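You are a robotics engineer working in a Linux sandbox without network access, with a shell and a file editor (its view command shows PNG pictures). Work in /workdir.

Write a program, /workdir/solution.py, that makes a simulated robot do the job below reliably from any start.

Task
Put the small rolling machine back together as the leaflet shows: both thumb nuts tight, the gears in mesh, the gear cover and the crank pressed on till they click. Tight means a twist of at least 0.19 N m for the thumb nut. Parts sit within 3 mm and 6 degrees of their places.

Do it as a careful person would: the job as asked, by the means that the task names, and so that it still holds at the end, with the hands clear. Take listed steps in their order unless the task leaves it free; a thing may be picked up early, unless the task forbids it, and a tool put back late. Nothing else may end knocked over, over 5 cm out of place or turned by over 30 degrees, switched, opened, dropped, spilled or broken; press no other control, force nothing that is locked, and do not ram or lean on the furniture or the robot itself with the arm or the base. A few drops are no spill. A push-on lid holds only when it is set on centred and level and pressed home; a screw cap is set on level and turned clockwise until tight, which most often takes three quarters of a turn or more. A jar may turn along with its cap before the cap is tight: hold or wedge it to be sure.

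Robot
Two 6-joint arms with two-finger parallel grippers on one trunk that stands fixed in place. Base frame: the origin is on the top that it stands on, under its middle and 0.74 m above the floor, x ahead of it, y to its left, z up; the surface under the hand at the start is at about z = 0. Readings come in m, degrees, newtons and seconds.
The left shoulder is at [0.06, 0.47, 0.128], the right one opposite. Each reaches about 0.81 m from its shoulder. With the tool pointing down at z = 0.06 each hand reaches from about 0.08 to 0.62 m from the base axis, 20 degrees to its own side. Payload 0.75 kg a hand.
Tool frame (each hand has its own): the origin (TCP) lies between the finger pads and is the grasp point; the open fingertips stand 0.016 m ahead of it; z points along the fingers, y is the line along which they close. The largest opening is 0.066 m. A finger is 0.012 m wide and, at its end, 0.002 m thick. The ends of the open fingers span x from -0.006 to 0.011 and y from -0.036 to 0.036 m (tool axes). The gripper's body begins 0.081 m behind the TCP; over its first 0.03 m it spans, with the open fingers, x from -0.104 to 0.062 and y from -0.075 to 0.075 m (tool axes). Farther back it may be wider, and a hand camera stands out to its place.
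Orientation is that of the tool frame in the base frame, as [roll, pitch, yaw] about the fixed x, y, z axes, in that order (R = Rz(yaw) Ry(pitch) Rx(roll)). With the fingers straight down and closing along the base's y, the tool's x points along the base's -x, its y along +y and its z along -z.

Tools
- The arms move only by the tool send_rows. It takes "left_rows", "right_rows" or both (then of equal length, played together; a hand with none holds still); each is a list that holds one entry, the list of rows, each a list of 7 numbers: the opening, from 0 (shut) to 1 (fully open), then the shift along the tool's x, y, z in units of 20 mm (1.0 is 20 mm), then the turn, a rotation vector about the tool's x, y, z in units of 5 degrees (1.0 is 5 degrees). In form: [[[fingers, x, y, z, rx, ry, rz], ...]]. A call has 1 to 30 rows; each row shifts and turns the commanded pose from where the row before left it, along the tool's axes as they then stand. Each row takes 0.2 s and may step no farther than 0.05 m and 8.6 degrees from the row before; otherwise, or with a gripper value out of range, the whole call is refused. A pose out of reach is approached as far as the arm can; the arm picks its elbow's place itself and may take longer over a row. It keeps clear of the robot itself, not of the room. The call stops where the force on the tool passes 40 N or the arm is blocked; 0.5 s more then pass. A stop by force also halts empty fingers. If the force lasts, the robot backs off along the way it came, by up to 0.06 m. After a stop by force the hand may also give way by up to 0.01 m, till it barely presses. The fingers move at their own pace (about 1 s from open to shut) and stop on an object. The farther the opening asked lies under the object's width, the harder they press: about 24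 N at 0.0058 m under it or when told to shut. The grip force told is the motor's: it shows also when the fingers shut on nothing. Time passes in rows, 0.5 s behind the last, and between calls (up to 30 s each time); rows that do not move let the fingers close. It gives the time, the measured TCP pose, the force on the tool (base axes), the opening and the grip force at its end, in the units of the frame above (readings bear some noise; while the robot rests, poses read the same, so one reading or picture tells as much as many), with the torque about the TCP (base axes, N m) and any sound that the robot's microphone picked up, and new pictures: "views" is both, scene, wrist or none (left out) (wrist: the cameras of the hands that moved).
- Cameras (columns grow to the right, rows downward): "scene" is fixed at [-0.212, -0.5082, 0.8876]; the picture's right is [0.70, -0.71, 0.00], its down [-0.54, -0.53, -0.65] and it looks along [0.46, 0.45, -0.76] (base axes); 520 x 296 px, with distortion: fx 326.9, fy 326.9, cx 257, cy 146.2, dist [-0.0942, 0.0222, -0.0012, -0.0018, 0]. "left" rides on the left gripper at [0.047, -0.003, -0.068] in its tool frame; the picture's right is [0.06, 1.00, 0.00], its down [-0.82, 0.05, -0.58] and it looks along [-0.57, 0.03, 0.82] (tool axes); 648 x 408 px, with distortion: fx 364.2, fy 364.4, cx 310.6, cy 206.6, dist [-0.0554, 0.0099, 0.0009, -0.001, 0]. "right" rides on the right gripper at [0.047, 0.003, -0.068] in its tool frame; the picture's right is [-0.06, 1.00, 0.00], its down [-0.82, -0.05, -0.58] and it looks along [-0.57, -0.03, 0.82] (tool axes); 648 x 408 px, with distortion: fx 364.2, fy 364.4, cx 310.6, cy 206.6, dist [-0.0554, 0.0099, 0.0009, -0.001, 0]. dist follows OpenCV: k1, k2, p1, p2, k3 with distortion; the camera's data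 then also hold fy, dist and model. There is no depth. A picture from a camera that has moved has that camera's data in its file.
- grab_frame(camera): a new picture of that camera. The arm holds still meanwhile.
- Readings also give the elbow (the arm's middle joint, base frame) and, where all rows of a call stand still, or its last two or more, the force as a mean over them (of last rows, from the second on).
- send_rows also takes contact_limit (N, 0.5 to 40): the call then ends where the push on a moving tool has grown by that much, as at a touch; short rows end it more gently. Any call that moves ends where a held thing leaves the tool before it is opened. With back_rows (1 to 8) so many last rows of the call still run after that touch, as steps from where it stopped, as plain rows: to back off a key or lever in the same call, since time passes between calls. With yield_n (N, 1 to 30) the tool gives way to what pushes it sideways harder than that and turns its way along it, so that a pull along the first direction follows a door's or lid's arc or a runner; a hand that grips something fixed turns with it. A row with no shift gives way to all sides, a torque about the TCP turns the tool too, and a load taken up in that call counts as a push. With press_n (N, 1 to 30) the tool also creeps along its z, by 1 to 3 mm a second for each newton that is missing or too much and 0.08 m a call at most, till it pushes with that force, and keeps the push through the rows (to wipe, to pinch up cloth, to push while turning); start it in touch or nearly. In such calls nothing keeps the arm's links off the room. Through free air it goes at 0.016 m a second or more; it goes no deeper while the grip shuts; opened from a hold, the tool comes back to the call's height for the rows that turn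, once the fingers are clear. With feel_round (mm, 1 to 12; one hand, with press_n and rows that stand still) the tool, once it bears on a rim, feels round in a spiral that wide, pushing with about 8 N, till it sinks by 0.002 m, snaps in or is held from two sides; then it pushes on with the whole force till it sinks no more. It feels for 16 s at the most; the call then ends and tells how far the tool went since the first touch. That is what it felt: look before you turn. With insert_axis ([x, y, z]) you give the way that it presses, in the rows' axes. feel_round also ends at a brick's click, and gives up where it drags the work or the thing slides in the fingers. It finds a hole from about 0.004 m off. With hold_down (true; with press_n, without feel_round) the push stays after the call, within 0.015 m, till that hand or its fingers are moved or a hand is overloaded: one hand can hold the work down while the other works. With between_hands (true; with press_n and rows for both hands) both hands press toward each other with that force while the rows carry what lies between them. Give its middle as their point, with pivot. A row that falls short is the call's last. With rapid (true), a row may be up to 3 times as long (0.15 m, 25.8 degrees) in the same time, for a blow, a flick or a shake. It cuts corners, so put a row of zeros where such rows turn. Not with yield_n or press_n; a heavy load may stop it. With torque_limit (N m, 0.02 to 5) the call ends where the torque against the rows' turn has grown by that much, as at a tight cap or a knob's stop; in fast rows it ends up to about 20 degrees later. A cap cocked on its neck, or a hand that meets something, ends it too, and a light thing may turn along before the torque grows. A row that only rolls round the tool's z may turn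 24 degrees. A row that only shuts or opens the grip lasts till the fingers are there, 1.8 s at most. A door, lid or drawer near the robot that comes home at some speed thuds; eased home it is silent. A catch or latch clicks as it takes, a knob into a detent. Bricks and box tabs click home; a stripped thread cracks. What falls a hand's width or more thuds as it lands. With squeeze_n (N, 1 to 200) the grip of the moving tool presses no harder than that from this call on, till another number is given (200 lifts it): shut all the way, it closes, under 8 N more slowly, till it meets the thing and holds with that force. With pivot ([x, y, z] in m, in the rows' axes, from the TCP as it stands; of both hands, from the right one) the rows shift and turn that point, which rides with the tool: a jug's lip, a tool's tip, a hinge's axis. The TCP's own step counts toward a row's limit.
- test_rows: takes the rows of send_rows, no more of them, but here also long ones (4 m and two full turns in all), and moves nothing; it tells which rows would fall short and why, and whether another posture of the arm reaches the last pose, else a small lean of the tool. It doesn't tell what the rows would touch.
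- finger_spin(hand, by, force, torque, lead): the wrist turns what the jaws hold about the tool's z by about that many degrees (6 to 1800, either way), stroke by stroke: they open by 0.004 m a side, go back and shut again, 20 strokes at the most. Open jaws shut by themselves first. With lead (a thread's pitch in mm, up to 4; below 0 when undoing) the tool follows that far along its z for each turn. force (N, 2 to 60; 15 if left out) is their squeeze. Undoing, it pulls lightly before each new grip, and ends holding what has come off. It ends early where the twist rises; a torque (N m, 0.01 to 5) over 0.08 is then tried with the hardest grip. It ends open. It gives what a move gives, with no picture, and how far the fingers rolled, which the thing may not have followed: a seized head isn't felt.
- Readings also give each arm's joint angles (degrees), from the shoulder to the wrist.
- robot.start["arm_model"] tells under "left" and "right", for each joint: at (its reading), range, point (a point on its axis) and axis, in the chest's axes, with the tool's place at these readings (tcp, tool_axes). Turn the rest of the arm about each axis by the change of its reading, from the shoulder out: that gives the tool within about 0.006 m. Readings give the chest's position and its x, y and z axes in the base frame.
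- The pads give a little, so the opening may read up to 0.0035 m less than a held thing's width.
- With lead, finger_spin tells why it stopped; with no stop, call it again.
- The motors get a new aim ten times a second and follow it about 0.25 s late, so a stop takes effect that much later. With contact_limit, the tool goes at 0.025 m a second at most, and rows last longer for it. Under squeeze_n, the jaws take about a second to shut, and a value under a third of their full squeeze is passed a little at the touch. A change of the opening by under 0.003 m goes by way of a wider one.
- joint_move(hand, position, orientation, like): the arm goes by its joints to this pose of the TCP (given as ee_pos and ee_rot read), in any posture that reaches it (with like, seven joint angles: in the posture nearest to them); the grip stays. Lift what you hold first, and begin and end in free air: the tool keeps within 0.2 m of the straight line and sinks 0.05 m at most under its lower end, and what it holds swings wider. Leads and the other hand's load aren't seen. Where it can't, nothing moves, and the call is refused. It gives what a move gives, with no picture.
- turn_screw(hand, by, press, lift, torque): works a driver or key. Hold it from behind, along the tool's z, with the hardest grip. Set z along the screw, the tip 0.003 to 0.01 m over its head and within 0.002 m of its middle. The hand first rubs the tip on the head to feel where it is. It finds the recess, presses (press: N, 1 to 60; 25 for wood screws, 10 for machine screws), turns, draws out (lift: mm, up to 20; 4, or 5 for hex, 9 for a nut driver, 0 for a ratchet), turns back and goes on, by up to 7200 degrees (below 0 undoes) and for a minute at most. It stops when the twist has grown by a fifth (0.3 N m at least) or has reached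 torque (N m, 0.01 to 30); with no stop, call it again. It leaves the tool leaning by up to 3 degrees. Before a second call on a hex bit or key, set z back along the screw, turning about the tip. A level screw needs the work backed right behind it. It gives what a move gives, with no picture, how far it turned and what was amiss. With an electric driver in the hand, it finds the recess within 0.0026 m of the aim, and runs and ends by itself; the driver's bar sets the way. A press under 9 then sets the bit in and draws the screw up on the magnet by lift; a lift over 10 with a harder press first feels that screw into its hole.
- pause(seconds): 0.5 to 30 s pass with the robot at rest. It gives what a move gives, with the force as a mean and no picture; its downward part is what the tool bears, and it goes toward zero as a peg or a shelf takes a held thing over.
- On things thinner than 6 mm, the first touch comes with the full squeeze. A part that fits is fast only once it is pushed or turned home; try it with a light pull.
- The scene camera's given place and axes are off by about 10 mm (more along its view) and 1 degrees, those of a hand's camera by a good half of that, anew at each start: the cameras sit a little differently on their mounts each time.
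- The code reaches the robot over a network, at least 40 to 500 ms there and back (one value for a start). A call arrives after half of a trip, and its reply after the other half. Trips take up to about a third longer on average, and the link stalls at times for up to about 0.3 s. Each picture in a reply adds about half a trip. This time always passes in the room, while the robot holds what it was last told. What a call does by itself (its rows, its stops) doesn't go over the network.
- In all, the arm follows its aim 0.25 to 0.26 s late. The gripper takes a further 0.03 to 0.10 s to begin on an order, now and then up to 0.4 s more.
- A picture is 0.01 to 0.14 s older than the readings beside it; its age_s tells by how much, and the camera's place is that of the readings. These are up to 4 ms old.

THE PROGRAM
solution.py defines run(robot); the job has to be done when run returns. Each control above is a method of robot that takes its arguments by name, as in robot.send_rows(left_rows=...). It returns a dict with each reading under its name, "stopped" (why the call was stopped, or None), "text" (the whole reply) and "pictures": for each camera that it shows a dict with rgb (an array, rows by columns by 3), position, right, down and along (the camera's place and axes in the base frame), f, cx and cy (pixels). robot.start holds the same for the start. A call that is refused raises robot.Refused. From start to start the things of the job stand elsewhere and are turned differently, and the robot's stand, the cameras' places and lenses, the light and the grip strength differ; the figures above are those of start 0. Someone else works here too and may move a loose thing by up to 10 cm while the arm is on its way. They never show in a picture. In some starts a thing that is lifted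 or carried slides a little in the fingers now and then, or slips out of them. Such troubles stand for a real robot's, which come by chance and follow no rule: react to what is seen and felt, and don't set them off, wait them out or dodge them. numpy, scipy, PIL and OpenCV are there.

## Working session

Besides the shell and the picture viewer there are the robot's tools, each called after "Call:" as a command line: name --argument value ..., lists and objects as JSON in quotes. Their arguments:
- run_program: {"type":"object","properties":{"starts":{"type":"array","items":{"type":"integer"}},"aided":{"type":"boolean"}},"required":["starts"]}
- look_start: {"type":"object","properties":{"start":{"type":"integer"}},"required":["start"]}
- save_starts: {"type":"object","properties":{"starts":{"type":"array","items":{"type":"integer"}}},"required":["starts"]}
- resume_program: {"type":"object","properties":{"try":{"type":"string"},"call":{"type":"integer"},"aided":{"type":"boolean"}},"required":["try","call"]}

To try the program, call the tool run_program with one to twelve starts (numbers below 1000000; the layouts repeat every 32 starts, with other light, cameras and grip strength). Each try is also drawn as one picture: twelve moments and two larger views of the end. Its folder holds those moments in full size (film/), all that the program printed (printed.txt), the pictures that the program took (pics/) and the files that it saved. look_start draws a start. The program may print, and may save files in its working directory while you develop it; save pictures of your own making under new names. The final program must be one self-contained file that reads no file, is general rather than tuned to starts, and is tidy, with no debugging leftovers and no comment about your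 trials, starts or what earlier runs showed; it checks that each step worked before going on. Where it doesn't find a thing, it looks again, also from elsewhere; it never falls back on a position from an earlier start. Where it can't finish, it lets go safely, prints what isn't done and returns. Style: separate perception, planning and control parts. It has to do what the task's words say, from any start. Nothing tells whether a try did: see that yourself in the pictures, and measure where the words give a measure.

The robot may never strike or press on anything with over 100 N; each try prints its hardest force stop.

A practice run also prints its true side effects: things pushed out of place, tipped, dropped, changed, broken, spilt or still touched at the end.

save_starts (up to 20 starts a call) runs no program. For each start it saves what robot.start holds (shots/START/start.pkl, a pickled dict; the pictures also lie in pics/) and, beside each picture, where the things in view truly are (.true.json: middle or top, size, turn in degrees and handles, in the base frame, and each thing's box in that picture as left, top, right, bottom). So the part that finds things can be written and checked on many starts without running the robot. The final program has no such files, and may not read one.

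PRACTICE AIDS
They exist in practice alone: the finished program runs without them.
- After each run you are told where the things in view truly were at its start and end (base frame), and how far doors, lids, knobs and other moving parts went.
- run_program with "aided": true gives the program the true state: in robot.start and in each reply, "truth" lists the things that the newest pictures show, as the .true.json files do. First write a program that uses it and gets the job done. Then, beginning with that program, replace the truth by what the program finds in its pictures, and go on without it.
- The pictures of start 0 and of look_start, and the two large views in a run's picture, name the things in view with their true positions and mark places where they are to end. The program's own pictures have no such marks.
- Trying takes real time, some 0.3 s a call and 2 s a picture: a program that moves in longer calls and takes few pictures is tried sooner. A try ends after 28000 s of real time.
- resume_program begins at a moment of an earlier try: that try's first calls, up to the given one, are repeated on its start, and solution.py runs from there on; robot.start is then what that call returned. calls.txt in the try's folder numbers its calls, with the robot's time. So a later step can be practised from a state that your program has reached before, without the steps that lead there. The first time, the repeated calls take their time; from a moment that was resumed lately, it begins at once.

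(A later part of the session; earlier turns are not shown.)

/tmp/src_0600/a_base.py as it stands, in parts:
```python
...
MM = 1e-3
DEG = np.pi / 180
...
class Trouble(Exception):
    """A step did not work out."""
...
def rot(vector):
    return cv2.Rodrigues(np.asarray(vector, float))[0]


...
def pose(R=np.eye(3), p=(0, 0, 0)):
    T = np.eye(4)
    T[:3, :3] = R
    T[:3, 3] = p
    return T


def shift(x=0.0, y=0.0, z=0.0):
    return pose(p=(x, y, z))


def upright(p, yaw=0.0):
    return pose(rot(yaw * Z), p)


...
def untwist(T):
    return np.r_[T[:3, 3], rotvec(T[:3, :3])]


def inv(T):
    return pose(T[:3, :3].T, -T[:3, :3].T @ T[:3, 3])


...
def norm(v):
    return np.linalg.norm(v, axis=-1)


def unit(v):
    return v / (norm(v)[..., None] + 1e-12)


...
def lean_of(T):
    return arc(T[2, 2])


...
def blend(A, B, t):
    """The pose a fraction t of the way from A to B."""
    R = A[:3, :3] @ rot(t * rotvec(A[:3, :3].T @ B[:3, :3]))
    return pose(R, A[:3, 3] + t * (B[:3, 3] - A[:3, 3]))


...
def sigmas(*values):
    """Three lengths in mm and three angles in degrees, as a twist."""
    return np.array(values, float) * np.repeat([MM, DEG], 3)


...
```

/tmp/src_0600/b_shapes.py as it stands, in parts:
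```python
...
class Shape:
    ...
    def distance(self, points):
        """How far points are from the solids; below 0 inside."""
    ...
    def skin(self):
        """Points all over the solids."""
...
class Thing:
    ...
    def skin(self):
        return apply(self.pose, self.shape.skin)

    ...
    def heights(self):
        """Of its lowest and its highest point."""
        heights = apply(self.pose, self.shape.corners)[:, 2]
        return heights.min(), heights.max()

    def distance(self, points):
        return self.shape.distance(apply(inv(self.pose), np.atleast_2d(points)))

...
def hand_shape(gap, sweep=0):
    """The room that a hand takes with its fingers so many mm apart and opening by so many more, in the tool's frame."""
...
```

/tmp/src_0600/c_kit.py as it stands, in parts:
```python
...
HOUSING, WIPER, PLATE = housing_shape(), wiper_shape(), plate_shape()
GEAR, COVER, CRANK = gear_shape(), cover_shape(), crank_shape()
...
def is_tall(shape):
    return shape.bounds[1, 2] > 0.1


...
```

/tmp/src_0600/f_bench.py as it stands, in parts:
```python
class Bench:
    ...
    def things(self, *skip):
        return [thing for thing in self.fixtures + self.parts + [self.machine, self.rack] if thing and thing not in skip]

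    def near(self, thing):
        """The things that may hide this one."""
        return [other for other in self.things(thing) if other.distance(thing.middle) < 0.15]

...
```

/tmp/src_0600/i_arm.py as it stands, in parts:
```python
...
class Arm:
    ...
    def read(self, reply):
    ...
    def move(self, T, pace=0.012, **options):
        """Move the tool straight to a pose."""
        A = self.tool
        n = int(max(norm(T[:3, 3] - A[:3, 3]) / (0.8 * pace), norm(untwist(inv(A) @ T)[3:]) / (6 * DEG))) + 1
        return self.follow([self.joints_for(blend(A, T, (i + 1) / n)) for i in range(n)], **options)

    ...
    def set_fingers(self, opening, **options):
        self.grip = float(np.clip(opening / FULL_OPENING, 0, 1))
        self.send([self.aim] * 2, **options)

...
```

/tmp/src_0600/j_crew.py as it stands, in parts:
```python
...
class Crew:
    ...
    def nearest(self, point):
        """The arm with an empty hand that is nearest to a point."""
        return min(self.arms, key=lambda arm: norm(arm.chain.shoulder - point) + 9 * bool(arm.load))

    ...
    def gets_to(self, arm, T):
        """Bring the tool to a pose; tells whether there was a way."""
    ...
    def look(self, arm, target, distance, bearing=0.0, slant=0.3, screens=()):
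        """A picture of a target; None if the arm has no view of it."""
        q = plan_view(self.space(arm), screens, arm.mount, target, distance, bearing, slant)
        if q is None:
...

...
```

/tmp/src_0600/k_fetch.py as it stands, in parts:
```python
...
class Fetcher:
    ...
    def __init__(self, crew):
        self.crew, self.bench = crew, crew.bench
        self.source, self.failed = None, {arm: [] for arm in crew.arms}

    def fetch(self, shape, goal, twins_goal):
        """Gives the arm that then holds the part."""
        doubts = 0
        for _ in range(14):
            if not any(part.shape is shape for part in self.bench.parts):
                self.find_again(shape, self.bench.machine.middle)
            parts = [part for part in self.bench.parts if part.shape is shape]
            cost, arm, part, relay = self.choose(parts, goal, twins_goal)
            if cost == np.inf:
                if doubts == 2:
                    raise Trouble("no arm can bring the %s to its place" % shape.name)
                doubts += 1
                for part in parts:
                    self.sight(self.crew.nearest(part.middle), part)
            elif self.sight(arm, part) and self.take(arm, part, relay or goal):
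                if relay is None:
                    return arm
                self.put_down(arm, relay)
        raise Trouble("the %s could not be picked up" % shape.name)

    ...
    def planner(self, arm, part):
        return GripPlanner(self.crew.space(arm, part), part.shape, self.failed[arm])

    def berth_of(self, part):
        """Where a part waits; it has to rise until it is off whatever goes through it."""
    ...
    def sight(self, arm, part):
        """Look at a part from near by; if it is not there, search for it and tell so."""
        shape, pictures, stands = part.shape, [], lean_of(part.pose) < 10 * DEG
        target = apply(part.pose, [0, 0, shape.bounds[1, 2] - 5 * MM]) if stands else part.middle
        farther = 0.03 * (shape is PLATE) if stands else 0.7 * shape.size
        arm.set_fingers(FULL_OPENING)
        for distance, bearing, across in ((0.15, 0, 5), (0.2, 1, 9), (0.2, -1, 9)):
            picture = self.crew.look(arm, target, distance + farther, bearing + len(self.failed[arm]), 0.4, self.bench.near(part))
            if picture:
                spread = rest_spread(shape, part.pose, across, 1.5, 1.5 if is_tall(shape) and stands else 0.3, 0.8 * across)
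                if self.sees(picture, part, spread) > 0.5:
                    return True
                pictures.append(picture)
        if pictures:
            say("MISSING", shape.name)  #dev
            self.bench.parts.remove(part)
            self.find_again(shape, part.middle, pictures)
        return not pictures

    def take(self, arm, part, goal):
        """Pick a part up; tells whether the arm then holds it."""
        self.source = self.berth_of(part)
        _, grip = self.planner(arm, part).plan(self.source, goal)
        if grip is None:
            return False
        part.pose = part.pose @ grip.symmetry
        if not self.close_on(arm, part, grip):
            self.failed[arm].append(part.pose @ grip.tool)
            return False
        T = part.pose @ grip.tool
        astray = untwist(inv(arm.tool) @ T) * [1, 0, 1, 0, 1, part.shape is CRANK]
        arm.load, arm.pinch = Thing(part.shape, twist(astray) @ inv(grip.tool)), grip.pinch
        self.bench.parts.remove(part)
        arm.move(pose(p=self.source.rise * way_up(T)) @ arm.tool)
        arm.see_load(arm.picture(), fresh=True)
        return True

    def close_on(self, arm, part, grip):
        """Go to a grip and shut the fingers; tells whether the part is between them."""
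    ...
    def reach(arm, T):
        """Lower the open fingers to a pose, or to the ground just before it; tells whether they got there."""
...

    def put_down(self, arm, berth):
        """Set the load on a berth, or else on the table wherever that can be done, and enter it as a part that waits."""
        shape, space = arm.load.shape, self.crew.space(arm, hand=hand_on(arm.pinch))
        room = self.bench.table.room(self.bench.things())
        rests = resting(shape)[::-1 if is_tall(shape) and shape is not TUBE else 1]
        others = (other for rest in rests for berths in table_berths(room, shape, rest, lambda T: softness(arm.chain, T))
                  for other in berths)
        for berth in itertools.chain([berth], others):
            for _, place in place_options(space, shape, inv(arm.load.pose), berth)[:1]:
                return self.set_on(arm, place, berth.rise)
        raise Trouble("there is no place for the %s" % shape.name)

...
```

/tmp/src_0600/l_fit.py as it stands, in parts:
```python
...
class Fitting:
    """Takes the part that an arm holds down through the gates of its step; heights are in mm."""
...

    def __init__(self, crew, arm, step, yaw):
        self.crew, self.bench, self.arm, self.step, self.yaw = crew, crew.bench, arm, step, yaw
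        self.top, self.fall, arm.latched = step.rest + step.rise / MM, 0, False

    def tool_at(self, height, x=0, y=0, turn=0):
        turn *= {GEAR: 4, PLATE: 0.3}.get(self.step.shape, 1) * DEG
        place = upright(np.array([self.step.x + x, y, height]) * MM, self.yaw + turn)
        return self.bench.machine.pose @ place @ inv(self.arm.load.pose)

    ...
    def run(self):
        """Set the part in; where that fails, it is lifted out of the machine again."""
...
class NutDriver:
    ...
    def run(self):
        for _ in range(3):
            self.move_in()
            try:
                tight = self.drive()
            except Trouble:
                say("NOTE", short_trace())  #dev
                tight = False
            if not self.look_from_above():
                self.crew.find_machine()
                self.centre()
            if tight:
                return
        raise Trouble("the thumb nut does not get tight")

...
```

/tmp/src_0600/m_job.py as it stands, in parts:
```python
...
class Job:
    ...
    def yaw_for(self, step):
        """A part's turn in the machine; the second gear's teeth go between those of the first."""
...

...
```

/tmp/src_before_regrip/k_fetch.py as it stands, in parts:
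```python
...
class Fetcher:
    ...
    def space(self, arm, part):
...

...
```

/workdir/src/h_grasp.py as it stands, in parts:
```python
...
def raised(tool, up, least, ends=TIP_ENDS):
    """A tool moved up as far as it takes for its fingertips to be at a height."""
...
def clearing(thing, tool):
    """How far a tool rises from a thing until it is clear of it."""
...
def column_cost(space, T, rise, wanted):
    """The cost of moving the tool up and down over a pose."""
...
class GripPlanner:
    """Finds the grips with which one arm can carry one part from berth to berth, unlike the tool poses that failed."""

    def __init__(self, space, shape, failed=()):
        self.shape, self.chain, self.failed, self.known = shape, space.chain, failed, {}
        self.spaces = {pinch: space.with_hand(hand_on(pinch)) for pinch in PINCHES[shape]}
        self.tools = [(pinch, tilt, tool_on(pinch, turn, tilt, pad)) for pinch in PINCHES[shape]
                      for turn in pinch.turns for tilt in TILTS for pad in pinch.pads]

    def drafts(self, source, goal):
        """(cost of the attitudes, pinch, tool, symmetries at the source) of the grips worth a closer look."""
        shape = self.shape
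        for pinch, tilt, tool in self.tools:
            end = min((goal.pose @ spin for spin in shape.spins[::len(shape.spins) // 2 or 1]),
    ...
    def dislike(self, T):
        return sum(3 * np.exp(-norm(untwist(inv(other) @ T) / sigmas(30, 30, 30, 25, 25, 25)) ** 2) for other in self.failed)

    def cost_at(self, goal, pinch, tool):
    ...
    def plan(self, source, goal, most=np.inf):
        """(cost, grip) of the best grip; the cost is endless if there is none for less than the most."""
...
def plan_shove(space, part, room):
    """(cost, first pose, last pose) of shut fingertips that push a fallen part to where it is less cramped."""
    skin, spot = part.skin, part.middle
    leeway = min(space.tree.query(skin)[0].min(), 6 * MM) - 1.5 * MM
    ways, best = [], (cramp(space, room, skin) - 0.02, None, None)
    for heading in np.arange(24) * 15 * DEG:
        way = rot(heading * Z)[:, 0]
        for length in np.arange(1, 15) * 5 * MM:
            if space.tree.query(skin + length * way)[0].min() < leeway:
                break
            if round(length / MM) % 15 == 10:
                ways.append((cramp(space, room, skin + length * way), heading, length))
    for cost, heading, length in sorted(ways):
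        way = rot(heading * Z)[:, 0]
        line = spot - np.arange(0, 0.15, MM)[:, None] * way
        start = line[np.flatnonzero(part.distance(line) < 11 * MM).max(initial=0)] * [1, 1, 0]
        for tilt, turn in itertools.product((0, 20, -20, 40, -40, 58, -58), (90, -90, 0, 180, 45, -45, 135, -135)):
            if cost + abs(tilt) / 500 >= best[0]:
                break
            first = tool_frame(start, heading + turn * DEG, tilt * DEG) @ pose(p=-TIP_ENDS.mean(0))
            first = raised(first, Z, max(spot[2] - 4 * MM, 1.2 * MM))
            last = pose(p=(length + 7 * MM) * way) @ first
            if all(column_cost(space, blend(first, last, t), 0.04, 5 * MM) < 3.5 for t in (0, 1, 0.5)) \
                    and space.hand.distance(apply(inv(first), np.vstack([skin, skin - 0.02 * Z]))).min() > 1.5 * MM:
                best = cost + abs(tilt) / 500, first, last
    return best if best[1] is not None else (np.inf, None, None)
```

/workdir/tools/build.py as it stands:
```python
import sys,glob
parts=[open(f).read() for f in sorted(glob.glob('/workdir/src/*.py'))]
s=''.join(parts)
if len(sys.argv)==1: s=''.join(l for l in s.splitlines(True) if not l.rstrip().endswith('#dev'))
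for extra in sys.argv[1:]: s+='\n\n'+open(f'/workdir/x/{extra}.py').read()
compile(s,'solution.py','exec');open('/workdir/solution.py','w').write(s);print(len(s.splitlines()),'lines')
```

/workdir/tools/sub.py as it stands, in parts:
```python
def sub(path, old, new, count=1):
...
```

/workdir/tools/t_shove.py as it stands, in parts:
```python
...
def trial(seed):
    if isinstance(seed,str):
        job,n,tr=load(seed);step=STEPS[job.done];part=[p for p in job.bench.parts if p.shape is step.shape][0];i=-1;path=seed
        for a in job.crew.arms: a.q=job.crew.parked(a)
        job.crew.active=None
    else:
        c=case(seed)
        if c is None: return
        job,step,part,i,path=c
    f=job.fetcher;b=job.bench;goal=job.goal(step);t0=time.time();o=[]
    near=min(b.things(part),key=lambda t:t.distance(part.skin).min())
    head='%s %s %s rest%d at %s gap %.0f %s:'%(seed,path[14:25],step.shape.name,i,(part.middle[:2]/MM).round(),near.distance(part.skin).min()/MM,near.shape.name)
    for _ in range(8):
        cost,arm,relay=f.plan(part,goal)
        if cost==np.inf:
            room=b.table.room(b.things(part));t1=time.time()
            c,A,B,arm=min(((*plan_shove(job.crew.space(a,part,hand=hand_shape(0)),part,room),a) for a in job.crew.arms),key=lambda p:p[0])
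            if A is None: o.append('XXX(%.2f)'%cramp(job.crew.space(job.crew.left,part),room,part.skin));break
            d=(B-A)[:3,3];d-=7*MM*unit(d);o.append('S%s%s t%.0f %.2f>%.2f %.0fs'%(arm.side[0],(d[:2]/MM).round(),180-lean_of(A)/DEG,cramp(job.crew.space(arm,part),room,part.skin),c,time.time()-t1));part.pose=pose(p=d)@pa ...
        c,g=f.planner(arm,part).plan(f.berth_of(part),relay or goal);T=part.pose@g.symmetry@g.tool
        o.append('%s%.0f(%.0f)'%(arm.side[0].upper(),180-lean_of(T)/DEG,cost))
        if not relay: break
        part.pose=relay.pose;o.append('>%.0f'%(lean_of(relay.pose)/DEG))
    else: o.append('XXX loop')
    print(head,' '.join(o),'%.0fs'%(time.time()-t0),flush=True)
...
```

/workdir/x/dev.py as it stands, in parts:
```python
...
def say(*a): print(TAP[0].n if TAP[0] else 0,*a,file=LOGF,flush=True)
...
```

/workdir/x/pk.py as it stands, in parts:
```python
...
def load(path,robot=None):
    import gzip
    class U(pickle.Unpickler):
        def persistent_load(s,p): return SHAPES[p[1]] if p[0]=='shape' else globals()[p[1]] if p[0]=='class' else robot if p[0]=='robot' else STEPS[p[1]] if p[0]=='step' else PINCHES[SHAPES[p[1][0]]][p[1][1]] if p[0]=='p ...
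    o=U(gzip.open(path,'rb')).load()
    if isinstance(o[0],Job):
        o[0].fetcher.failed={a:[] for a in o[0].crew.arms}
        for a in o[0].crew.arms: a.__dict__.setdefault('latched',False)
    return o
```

```bash
cd /workdir; export OMP_NUM_THREADS=1 OPENBLAS_NUM_THREADS=1; cat > /tmp/e.py <<'EOF'
exec(open('tools/sub.py').read())
sub('h_grasp.py','''    skin, spot = part.skin, part.middle
    leeway =''','''    skin, ground = part.skin, part.heights[0]
    foot = skin[skin[:, 2] < ground + 0.02] * [1, 1, 0]
    leeway =''')
sub('h_grasp.py','''        way = rot(heading * Z)[:, 0]
        line = spot - np.arange(0, 0.15, MM)[:, None] * way
        start = line[np.flatnonzero(part.distance(line) < 11 * MM).max(initial=0)] * [1, 1, 0]
''','''        way = rot(heading * Z)[:, 0]
        along, across, _ = ((foot - foot.mean(0)) @ rot(heading * Z)).T
        start = foot.mean(0) + (along[np.abs(across) < 9 * MM].min(initial=0) - 10 * MM) * way
''')
sub('h_grasp.py','''            first = raised(first, Z, max(spot[2] - 4 * MM, 1.2 * MM))
''','''            first = raised(first, Z, max(ground, 0) + 1.5 * MM)
''')
sub('h_grasp.py','''    """Finds the grips with which one arm can carry one part from berth to berth, unlike the tool poses that failed."""

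    def __init__(self, space, shape, failed=()):
        self.shape, self.chain, self.failed, self.known = shape, space.chain, failed, {}
''','''    """Finds the grips with which one arm can carry one part from berth to berth, unlike those already tried."""

    def __init__(self, space, shape, tried=()):
        self.shape, self.chain, self.tried, self.known = shape, space.chain, tried, {}
''')
sub('h_grasp.py','''        return sum(3 * np.exp(-norm(untwist(inv(other) @ T) / sigmas(30, 30, 30, 25, 25, 25)) ** 2) for other in self.failed)
''','''        scale = sigmas(30, 30, 30, 25, 25, 25)
        return sum(3 * np.exp(-norm(untwist(inv(other) @ T) / scale) ** 2) for other in self.tried)
''')
sub('k_fetch.py','''        self.source, self.failed = None, {arm: [] for arm in crew.arms}
''','''        self.source, self.tried = None, {arm: [] for arm in crew.arms}
''')
sub('k_fetch.py','''        doubts = 0
        for _ in range(14):
''','''        doubts = misses = 0
        for _ in range(24):
''')
sub('k_fetch.py','''                if doubts == 2:
                    raise Trouble("no arm can bring the %s to its place" % shape.name)
                doubts += 1
                for part in parts:
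                    self.sight(self.crew.nearest(part.middle), part)
            elif self.sight(arm, part) and self.take(arm, part, relay or goal):
                if relay is None:
                    return arm
                self.put_down(arm, relay)
''','''                if not (doubts and any(self.shove(part) for part in parts)):
                    doubts += 1
                if doubts == 3:
                    raise Trouble("no arm can bring the %s to its place" % shape.name)
                for part in parts:
                    self.sight(self.crew.nearest(part.middle), part)
            elif not self.sight(arm, part):
                continue
            elif not self.take(arm, part, relay or goal):
                misses += 1
                if misses % 4 == 0 and self.shove(part):
                    self.sight(self.crew.active, part)
            elif relay:
                self.put_down(arm, relay)
            else:
                return arm
''')
sub('k_fetch.py','self.failed[arm])\n\n','self.tried[arm])\n\n')
sub('k_fetch.py','''            picture = self.crew.look(arm, target, distance + farther, bearing + len(self.failed[arm]), 0.4, self.bench.near(part))
''','''            bearing += len(self.tried[arm])
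            picture = self.crew.look(arm, target, distance + farther, bearing, 0.4, self.bench.near(part))
''')
sub('k_fetch.py','''        if not self.close_on(arm, part, grip):
            self.failed[arm].append(part.pose @ grip.tool)
            return False
''','''        self.tried[arm].append(part.pose @ grip.tool)
        if not self.close_on(arm, part, grip):
            return False
''')
sub('k_fetch.py','''    def put_down(self, arm, berth):
''','''    def shove(self, part):
        """Push a fallen part to where there is more room round it; tells whether there was a way to."""
        if is_tall(part.shape) and lean_of(part.pose) < 10 * DEG:
            return False
        crew, room = self.crew, self.bench.table.room(self.bench.things(part))
        plans = [(*plan_shove(crew.space(arm, part, hand=hand_shape(0)), part, room), arm) for arm in crew.arms]
        _, first, way, arm = min(plans, key=lambda plan: plan[0])
        if first is None:
            return False
        above = shift(z=max(clearing(part, first), 0.025))
        arm.set_fingers(0)
        if not crew.gets_to(arm, above @ first):
            return False
        if self.reach(arm, first):
            start = arm.tool
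            for T in (pose(p=t * way) @ start for t in (0.25, 0.5, 0.75, 1)):
                if arm.move(T, pace=0.004, free=False) or norm((T - arm.tool)[:3, 3]) > 8 * MM:
                    break
            way = (arm.tool - start)[:3, 3] * [1, 1, 0]
            say("NOTE shoved", arm.side, part.shape.name, way / MM, arm.force)  #dev
            part.pose = pose(p=way - 7 * MM * unit(way)) @ part.pose
            arm.move(pose(p=2 * MM * Z - 5 * MM * unit(way)) @ arm.tool, free=False)
        arm.move(above @ arm.tool)
        return True

    def put_down(self, arm, berth):
''')
sub('h_grasp.py','''            last = pose(p=(length + 7 * MM) * way) @ first
            if all(column_cost(space, blend(first, last, t), 0.04, 5 * MM) < 3.5 for t in (0, 1, 0.5)) \\
''','''            push = (length + 7 * MM) * way
            if all(column_cost(space, pose(p=t * push) @ first, 0.04, 5 * MM) < 3.5 for t in (0, 1, 0.5)) \\
''')
sub('h_grasp.py','best = cost + abs(tilt) / 500, first, last','best = cost + abs(tilt) / 500, first, push')
sub('h_grasp.py','(cost, first pose, last pose) of shut','(cost, first pose, shift) of shut')
sub('l_fit.py','''    def __init__(self, crew, arm, step, yaw):
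        self.crew, self.bench, self.arm, self.step, self.yaw = crew, crew.bench, arm, step, yaw
        self.top, self.fall, arm.latched = step.rest + step.rise / MM, 0, False

    def tool_at(self, height, x=0, y=0, turn=0):
        turn *= {GEAR: 4, PLATE: 0.3}.get(self.step.shape, 1) * DEG
        place = upright(np.array([self.step.x + x, y, height]) * MM, self.yaw + turn)
''','''    def __init__(self, crew, arm, step, yaw, scatter):
        self.crew, self.bench, self.arm, self.step, self.yaw = crew, crew.bench, arm, step, yaw
        self.scatter, self.top, self.fall, arm.latched = scatter, step.rest + step.rise / MM, 0, False

    def tool_at(self, height, x=0, y=0, turn=0):
        x, y, turn = self.scatter * np.array([x, y, turn * {GEAR: 4, PLATE: 0.3}.get(self.step.shape, 1)])
        place = upright(np.array([self.step.x + x, y, height]) * MM, self.yaw + turn * DEG)
''')
sub('m_job.py','''        for _ in range(3):
            try:
                Fitting(self.crew, arm, step, self.yaw_for(step)).run()
''','''        for scatter in (1, 1.5, 2):
            try:
                Fitting(self.crew, arm, step, self.yaw_for(step), scatter).run()
''')
EOF
python /tmp/e.py; sed -i 's/fetcher.failed=/fetcher.tried=/' x/pk.py; sed -i 's/d=(B-A)\[:3,3\];/d=B*1;/' tools/t_shove.py; grep -n "failed" src/*.py;  (python tools/t_shove.py /workdir/runs/052_start19/state_462.gz 3 4 14 17 20  > /tmp/a.txt 2>&1 &) ; timeout 550 python tools/t_shove.py 32 134 149 160 179 184 2>&1; sleep 5; cat /tmp/a.txt; grep -v confirm runs/053_start14/log.txt | awk '/STATE step 7/,/STATE step 9/' | cut -c1-150 | grep -v "^[0-9]* *#" | head -90
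```

```text
32 048_start18 side plate rest0 at [341. -22.] gap 5 machine: Sr[-70.   0.] t20 0.86>0.64 1s L0(1) 6s
134 046_start23 nylon bush rest1 at [206.  54.] gap 30 machine: Sl[-68.  18.] t20 0.66>0.35 2s L19(2) 29s
149 040_start45 crank rest2 at [246. 127.] gap 3 machine: Sl[ 0. 70.] t20 0.68>0.53 15s Sl[-68.  18.] t0 0.49>0.05 1s L0(47) >90 L48(6) >0 L18(2) 85s
160 040_start36 nylon bush rest2 at [204. 160.] gap 3 machine: Sl[-68.  18.] t40 1.31>0.57 8s L36(2) 42s
179 048_start25 blue wiper rest2 at [235.  79.] gap 3 brass gear: Sl[-18.  68.] t20 0.94>0.71 0s L30(12) >0 L18(1) 37s
184 040_start46 nylon bush rest1 at [113.  26.] gap 58 mast: Sr[-18.  68.] t0 0.59>0.38 3s L44(4) 33s
/workdir/runs/052_start19/state_462.gz 052_start19 side plate rest-1 at [438.  83.] gap 0 rest: Sr[-14.  53.] t40 1.24>0.94 3s L3(2) 5s
3 048_start15 blue wiper rest1 at [115.  98.] gap 24 machine: Sl[ 61. -35.] t20 0.59>0.33 0s L30(2) 58s
4 046_start22 blue wiper rest2 at [233. 122.] gap 14 nylon bush: L0(45) >90 L30(11) >0 L18(2) 21s
14 040_start42 thumb nut rest2 at [ 182. -164.] gap 10 gear cover: Sr[ 49. -49.] t20 0.68>0.27 2s R30(4) 78s
17 046_start22 brass gear rest1 at [375.  80.] gap 7 machine: Sl[ 39. -39.] t40 1.51>0.97 9s L6(9) >90 L48(5) 48s
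20 048_start18 gear cover rest2 at [340. -11.] gap 14 machine: Sr[-70.   0.] t40 0.99>0.75 4s L42(7) >90 L42(3) 25s
346 STATE step 7 nylon bush clock 533 wall 404 cpu 28
346 plans nylon bush ['inf', '3.3', '4.1']
346 plans nylon bush ['2.2', '3.6']
350    loc 70 sees nylon bush 0.91 98 [ 0.6 -0.7 -1.1  0.1  0.   0. ]
353    loc 71 sees nylon bush 0.89 83 [-0.1 -0.3  1.3  0.   0.1 -0. ]
357 pick left nylon bush tilt 30 lean 0 [ 0.08 -0.39 -0.62 -0.13 -0.09  0.05] open 0.0189 33.4 [ 0.2 -2.9 -0.8]
359    trk 72 see_load nylon bush 0.72 70 [-0.8 -0.1  1.3 -0.   3.3  0. ]
359 inspection [0. 0. 0.] cost 0.54
361    trk 73 see_load nylon bush 0.89 70 [-0.1 -0.1 -0.1  0.   0.   0. ]
361    trk 73 see_machine machine7 0.83 161 [-0.2  2.4 -0.1  0.4 -0.2 -0.4]
365    hover [ -0.28  -0.21 184.36   0.05  -0.05   0.02] [-0.5  0.7 -1.2]
366    PECK 183 [ -0.78  -1.   178.81  -0.14   0.05   0.09] [ 0.8 -2.3  2.2]
367    on [ -1.16  -0.87 175.94  -0.24   0.14  -0.02] [ 2.3 -1.2  1.4]
368    on [ -1.27  -0.95 170.74  -0.24   0.14   0.06] [ 1.  -2.5  0.6]
372    hover [ -0.54  -1.12 144.91  -0.16   0.12   0.06] [-0.9  0.3 -0.4]
373    PECK 142 [ -0.32  -1.72 141.79  -0.54   0.01  -0.11] [ 0.  -1.4  2.9]
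374    on [ -0.59  -3.28 141.69  -1.09   0.5    0.27] [ 1.4 -2.   9.1]
376    trk 74 see_load nylon bush 0.78 53 [-0.   0.   0.2  0.   0.  -0. ]
376    trk 74 see_machine machine7 0.78 179 [ 0.7  0.4 -0.2  0.3 -0.4  0.1]
379    hover [  0.09  -1.29 145.17  -0.25  -0.07   0.16] [ 1.4 -1.   0.8]
380    PECK 142 [ -0.42  -1.6  142.11  -0.54   0.02   0.04] [0.7 0.2 3.8]
382    trk 75 see_load nylon bush 0.95 43 [ 0.  0.  0.  0.  0. -0.]
382    trk 75 see_machine machine7 0.76 180 [-1.8 -0.6  0.9 -0.1  0.6  0.1]
385    hover [ -0.62  -1.36 143.26  -0.06   0.05   1.19] [ 1.5 -3.6 -0.2]
386    PECK 142 [ -0.9   -2.68 141.09  -0.62   0.13   1.2 ] [ 2.9 -2.   5. ]
388    trk 76 see_load nylon bush 0.86 48 [-0.2  0.   0.5  0.1  0.7  0. ]
388    trk 76 see_machine machine7 0.79 177 [-0.4  1.   0.4  0.3  0.3 -0. ]
389    hover [ -0.25  -0.08 145.07  -0.09   0.11  -0.84] [-1.5  3.4 -0.5]
390    PECK 142 [ -0.65  -2.6  142.04  -0.74   0.2   -0.8 ] [ 1.1 -1.1  9.6]
392    trk 77 see_load nylon bush 0.83 45 [ 0.  -0.  -0.2  0.  -0.   0. ]
392    trk 77 see_machine machine7 0.69 180 [ 0.8  1.   0.4  0.6 -0.2 -0.7]
393    hover [ -0.47  -0.57 144.53  -0.24   0.23   0.4 ] [-1.8  3.2 -0.9]
394    PECK 142 [ -1.08  -2.75 142.01  -0.81   0.31   0.29] [1.  0.6 7.9]
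396    trk 78 see_load nylon bush 0.93 44 [ 0.  0. -0.  0. -0. -0.]
396    trk 78 see_machine machine7 0.64 180 [-1.9  1.6  1.8  0.6  0.7 -0.1]
398    hover [  0.12  -0.37 145.15  -0.     0.08   0.13] [-1.1  2.3 -0.8]
399    PECK 142 [ -0.16  -2.71 140.32  -0.84   0.15   0.1 ] [ 0.8 -0.8  7. ]
400    on [ -0.34  -2.84 140.28  -0.93   0.35   0.25] [ 1.9 -1.2  8.3]
402    trk 79 see_load nylon bush 0.86 47 [-0.   0.  -0.2  0.   0.  -0. ]
402    trk 79 see_machine machine7 0.68 178 [-0.6 -0.5  0.6 -0.   0.3  0.3]
405    hover [ -0.18  -0.8  142.81  -0.07  -0.05   0.15] [-0.2 -1.1 -1.7]
406    PECK 142 [ -0.89  -2.31 141.39  -0.63   0.14   0.24] [ 2.2 -2.5  5.2]
408    trk 80 see_load nylon bush 0.84 48 [ 0.  -0.   0.1  0.  -0.   0. ]
408    trk 80 see_machine machine7 0.73 179 [ 0.2  1.1  0.3  0.3  0.  -0.3]
409    hover [  0.27  -0.48 144.48   0.23   0.08   1.38] [-1.9  3.6 -2.2]
410    PECK 142 [ -0.41  -3.57 141.82  -0.73   0.34   1.26] [2.1 0.1 8.3]
412    trk 81 see_load nylon bush 0.82 52 [ 0.  -0.   0.2  0.  -0.   0. ]
412    trk 81 see_machine machine7 0.59 177 [ 0.1  0.3  0.3  0.2 -0.   0.1]
415    hover [  0.75  -0.22 145.62  -0.11   0.06  -0.95] [-0.4 -0.2  0.5]
416    PECK 142 [ -0.13  -2.15 141.84  -0.67   0.34  -0.93] [ 2.  -1.8  6.2]
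418    trk 82 see_load nylon bush 0.94 42 [ 0.  -0.  -0.1  0.  -0.   0. ]
418    trk 82 see_machine machine7 0.66 181 [-0.4  0.2  0.5  0.1  0.1 -0.1]
421    hover [ -1.14  -1.24 142.22   0.05  -0.01   0.  ] [ 3.2 -3.6  0.4]
422    PECK 142 [ -1.85  -1.93 141.71  -0.68  -0.12   0.18] [ 2.2 -2.6  4.8]
424    trk 83 see_load nylon bush 0.76 49 [-0.   0.  -0.1  0.  -0.  -0. ]
424    trk 83 see_machine machine7 0.64 178 [ 0.9  1.   0.5  0.5 -0.5  0.2]
427    hover [ -0.    -1.99 145.47  -0.33   0.04   0.05] [-2.1  1.9 -1.7]
428    PECK 142 [ -0.97  -2.92 141.69  -0.82   0.32  -0.07] [0.5 0.5 6.3]
430    trk 84 see_load nylon bush 0.78 54 [-0.  0. -0.  0.  0.  0.]
430    trk 84 see_machine machine7 0.68 178 [0.4 0.6 0.2 0.3 0.  0.1]
433    hover [ -0.29   0.31 142.34   0.17   0.25   0.18] [ 0.6 -1.2 -0.3]
434    PECK 142 [ -0.15  -0.25 139.02  -0.19   0.14   0.2 ] [ 2.7 -3.8  0.9]
435    on [ -0.57  -0.85 136.83  -0.66   0.13   0.26] [ 2.8 -3.   5.9]
436    seat 3 [ -0.7   -0.95 136.94  -0.75   0.12   0.21] [-0.1  0.4  4.7]
442    trk 85 see_machine machine7 0.74 369 [0.5 1.3 0.1 0.4 0.1 0.4]
442 CHECK nylon bush 0.83 [ 0.1  -0.01 -7.23 -0.31  0.05 -0.  ] 42
442 STATE step 8 nylon bush clock 665 wall 559 cpu 40
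442 plans nylon bush ['inf', '3.0']
446    loc 86 sees nylon bush 0.09 98 [ 8.   1.5  0.5 -0.  -0.   0. ]
448    loc 87 sees nylon bush 0.44 97 [-18.1 -37.    1.8   0.   -0.    0. ]
450    loc 88 sees nylon bush 0.32 98 [-21.8 -32.8   0.7   0.   -0.    0. ]
450 MISSING nylon bush
460 EXAMINED nylon bush 3 0.97 [ 259.93 -266.71   -0.79   -1.31    2.56   -0.06] [ 260.95 -266.05   -0.95    0.46    0.02   -0.13]
460 FOUND nylon bush [ 260.96 -266.11    7.  ] lean 0
460 plans nylon bush ['inf', '2.9']
463    loc 94 sees nylon bush 0.95 97 [ 0.1 -0.3 -0.8  0.1  0.1  0. ]
466    loc 95 sees nylon bush 0.98 97 [-0.   0.1 -0.3 -0.  -0.1  0. ]
470 pick right nylon bush tilt -9 lean 0 [-1.92 -0.   -0.76 -0.   -0.18  0.03] open 0.0199 33.0 [-0.8 -0.7 -1.2]
472    trk 96 see_load nylon bush 0.97 69 [ 0.7 -0.   0.3 -0.  -0.5  0. ]
472 inspection [0. 0. 0.] cost 0.91
474    trk 97 see_load nylon bush 0.82 69 [-0.6 -0.   0.  -0.1  2.7 -0. ]
474    trk 97 see_machine machine8 0.62 144 [ 0.2 -1.6  0.2 -0.2  0.1  0.4]
477    hover [  0.12   0.45 169.63  -0.03  -0.02  -0.03] [2.4 5.  1.7]
478    PECK 167 [ -0.38   0.33 161.14  -0.03  -0.02   0.11] [1.8 5.  0.7]
479    on [ -0.2    0.64 159.63   0.06  -0.02   0.14] [ 0.2  0.7 -0.4]
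480    on [ -0.2    0.68 154.14  -0.02   0.18   0.13] [ 0.7  2.7 -0.2]
482    hover [ -0.48   0.46 143.64   0.06  -0.02   0.1 ] [ 0.  -1.1 -1.7]
483    PECK 142 [ -0.58   0.57 136.24   0.06   0.08   0.23] [0.9 3.7 0.5]
484    on [  0.2    0.06 135.85   0.04  -0.22   0.14] [1.3 4.1 1.1]
485    seat 3 [  0.15  -0.04 135.84   0.22  -0.63   0.09] [0.5 0.4 4.9]
```

```bash
cd /workdir; python tools/build.py pk dev e10; python tools/lint.py | head -40
```

```text
3141 lines
unused local a solid_corners 323
unused local flip symmetries 343
unused local here slopes 955
unused local quality found 1160
unused local shapes missing 1173
unused local picture resting_fits 1211
unused local shape resting_fits 1211
unused local known resting_fits 1211
unused local pictures rack_guesses 1257
unused local foot obstacles 1330
unused local low obstacles 1330
unused local far obstacles 1330
unused local skip things 1364
unused local T is_free_above 1454
unused local active next_view 1582
unused local T column_cost 1649
unused local shape passes 1680
unused local up passes 1680
unused local source drafts 1695
unused local room table_berths 1743
unused local farness table_berths 1743
unused local side plan_nudge 1843
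unused local face plan_nudge 1843
unused local T plan_nudge 1843
unused local room shove 2526
unused local side nudge_wiper 2866
unused local s persistent_id 3052
unused local s reducer_override 3058
unused local s persistent_load 3068
unused local truth run 3128
unused globals ['io', 'os', 'run', 'true_pose', 'types']
unused method Pk persistent_id
unused method Pk reducer_override
unused method U persistent_load
3141 lines; over 120: [540, 967, 1050, 1094, 1155, 1365, 1567, 1596, 1707, 1718, 1733, 1806, 1846, 1853, 2291, 2297, 2299, 2308, 2422, 2461, 2496, 2501, 2552, 2556, 2574, 2580, 2634, 2787, 2840, 2883, 3054, 3056, 3059, 3060, 3068, 3082, 3088, 3096, 3101, 3108, 3113, 3115, 3121, 3125]
```

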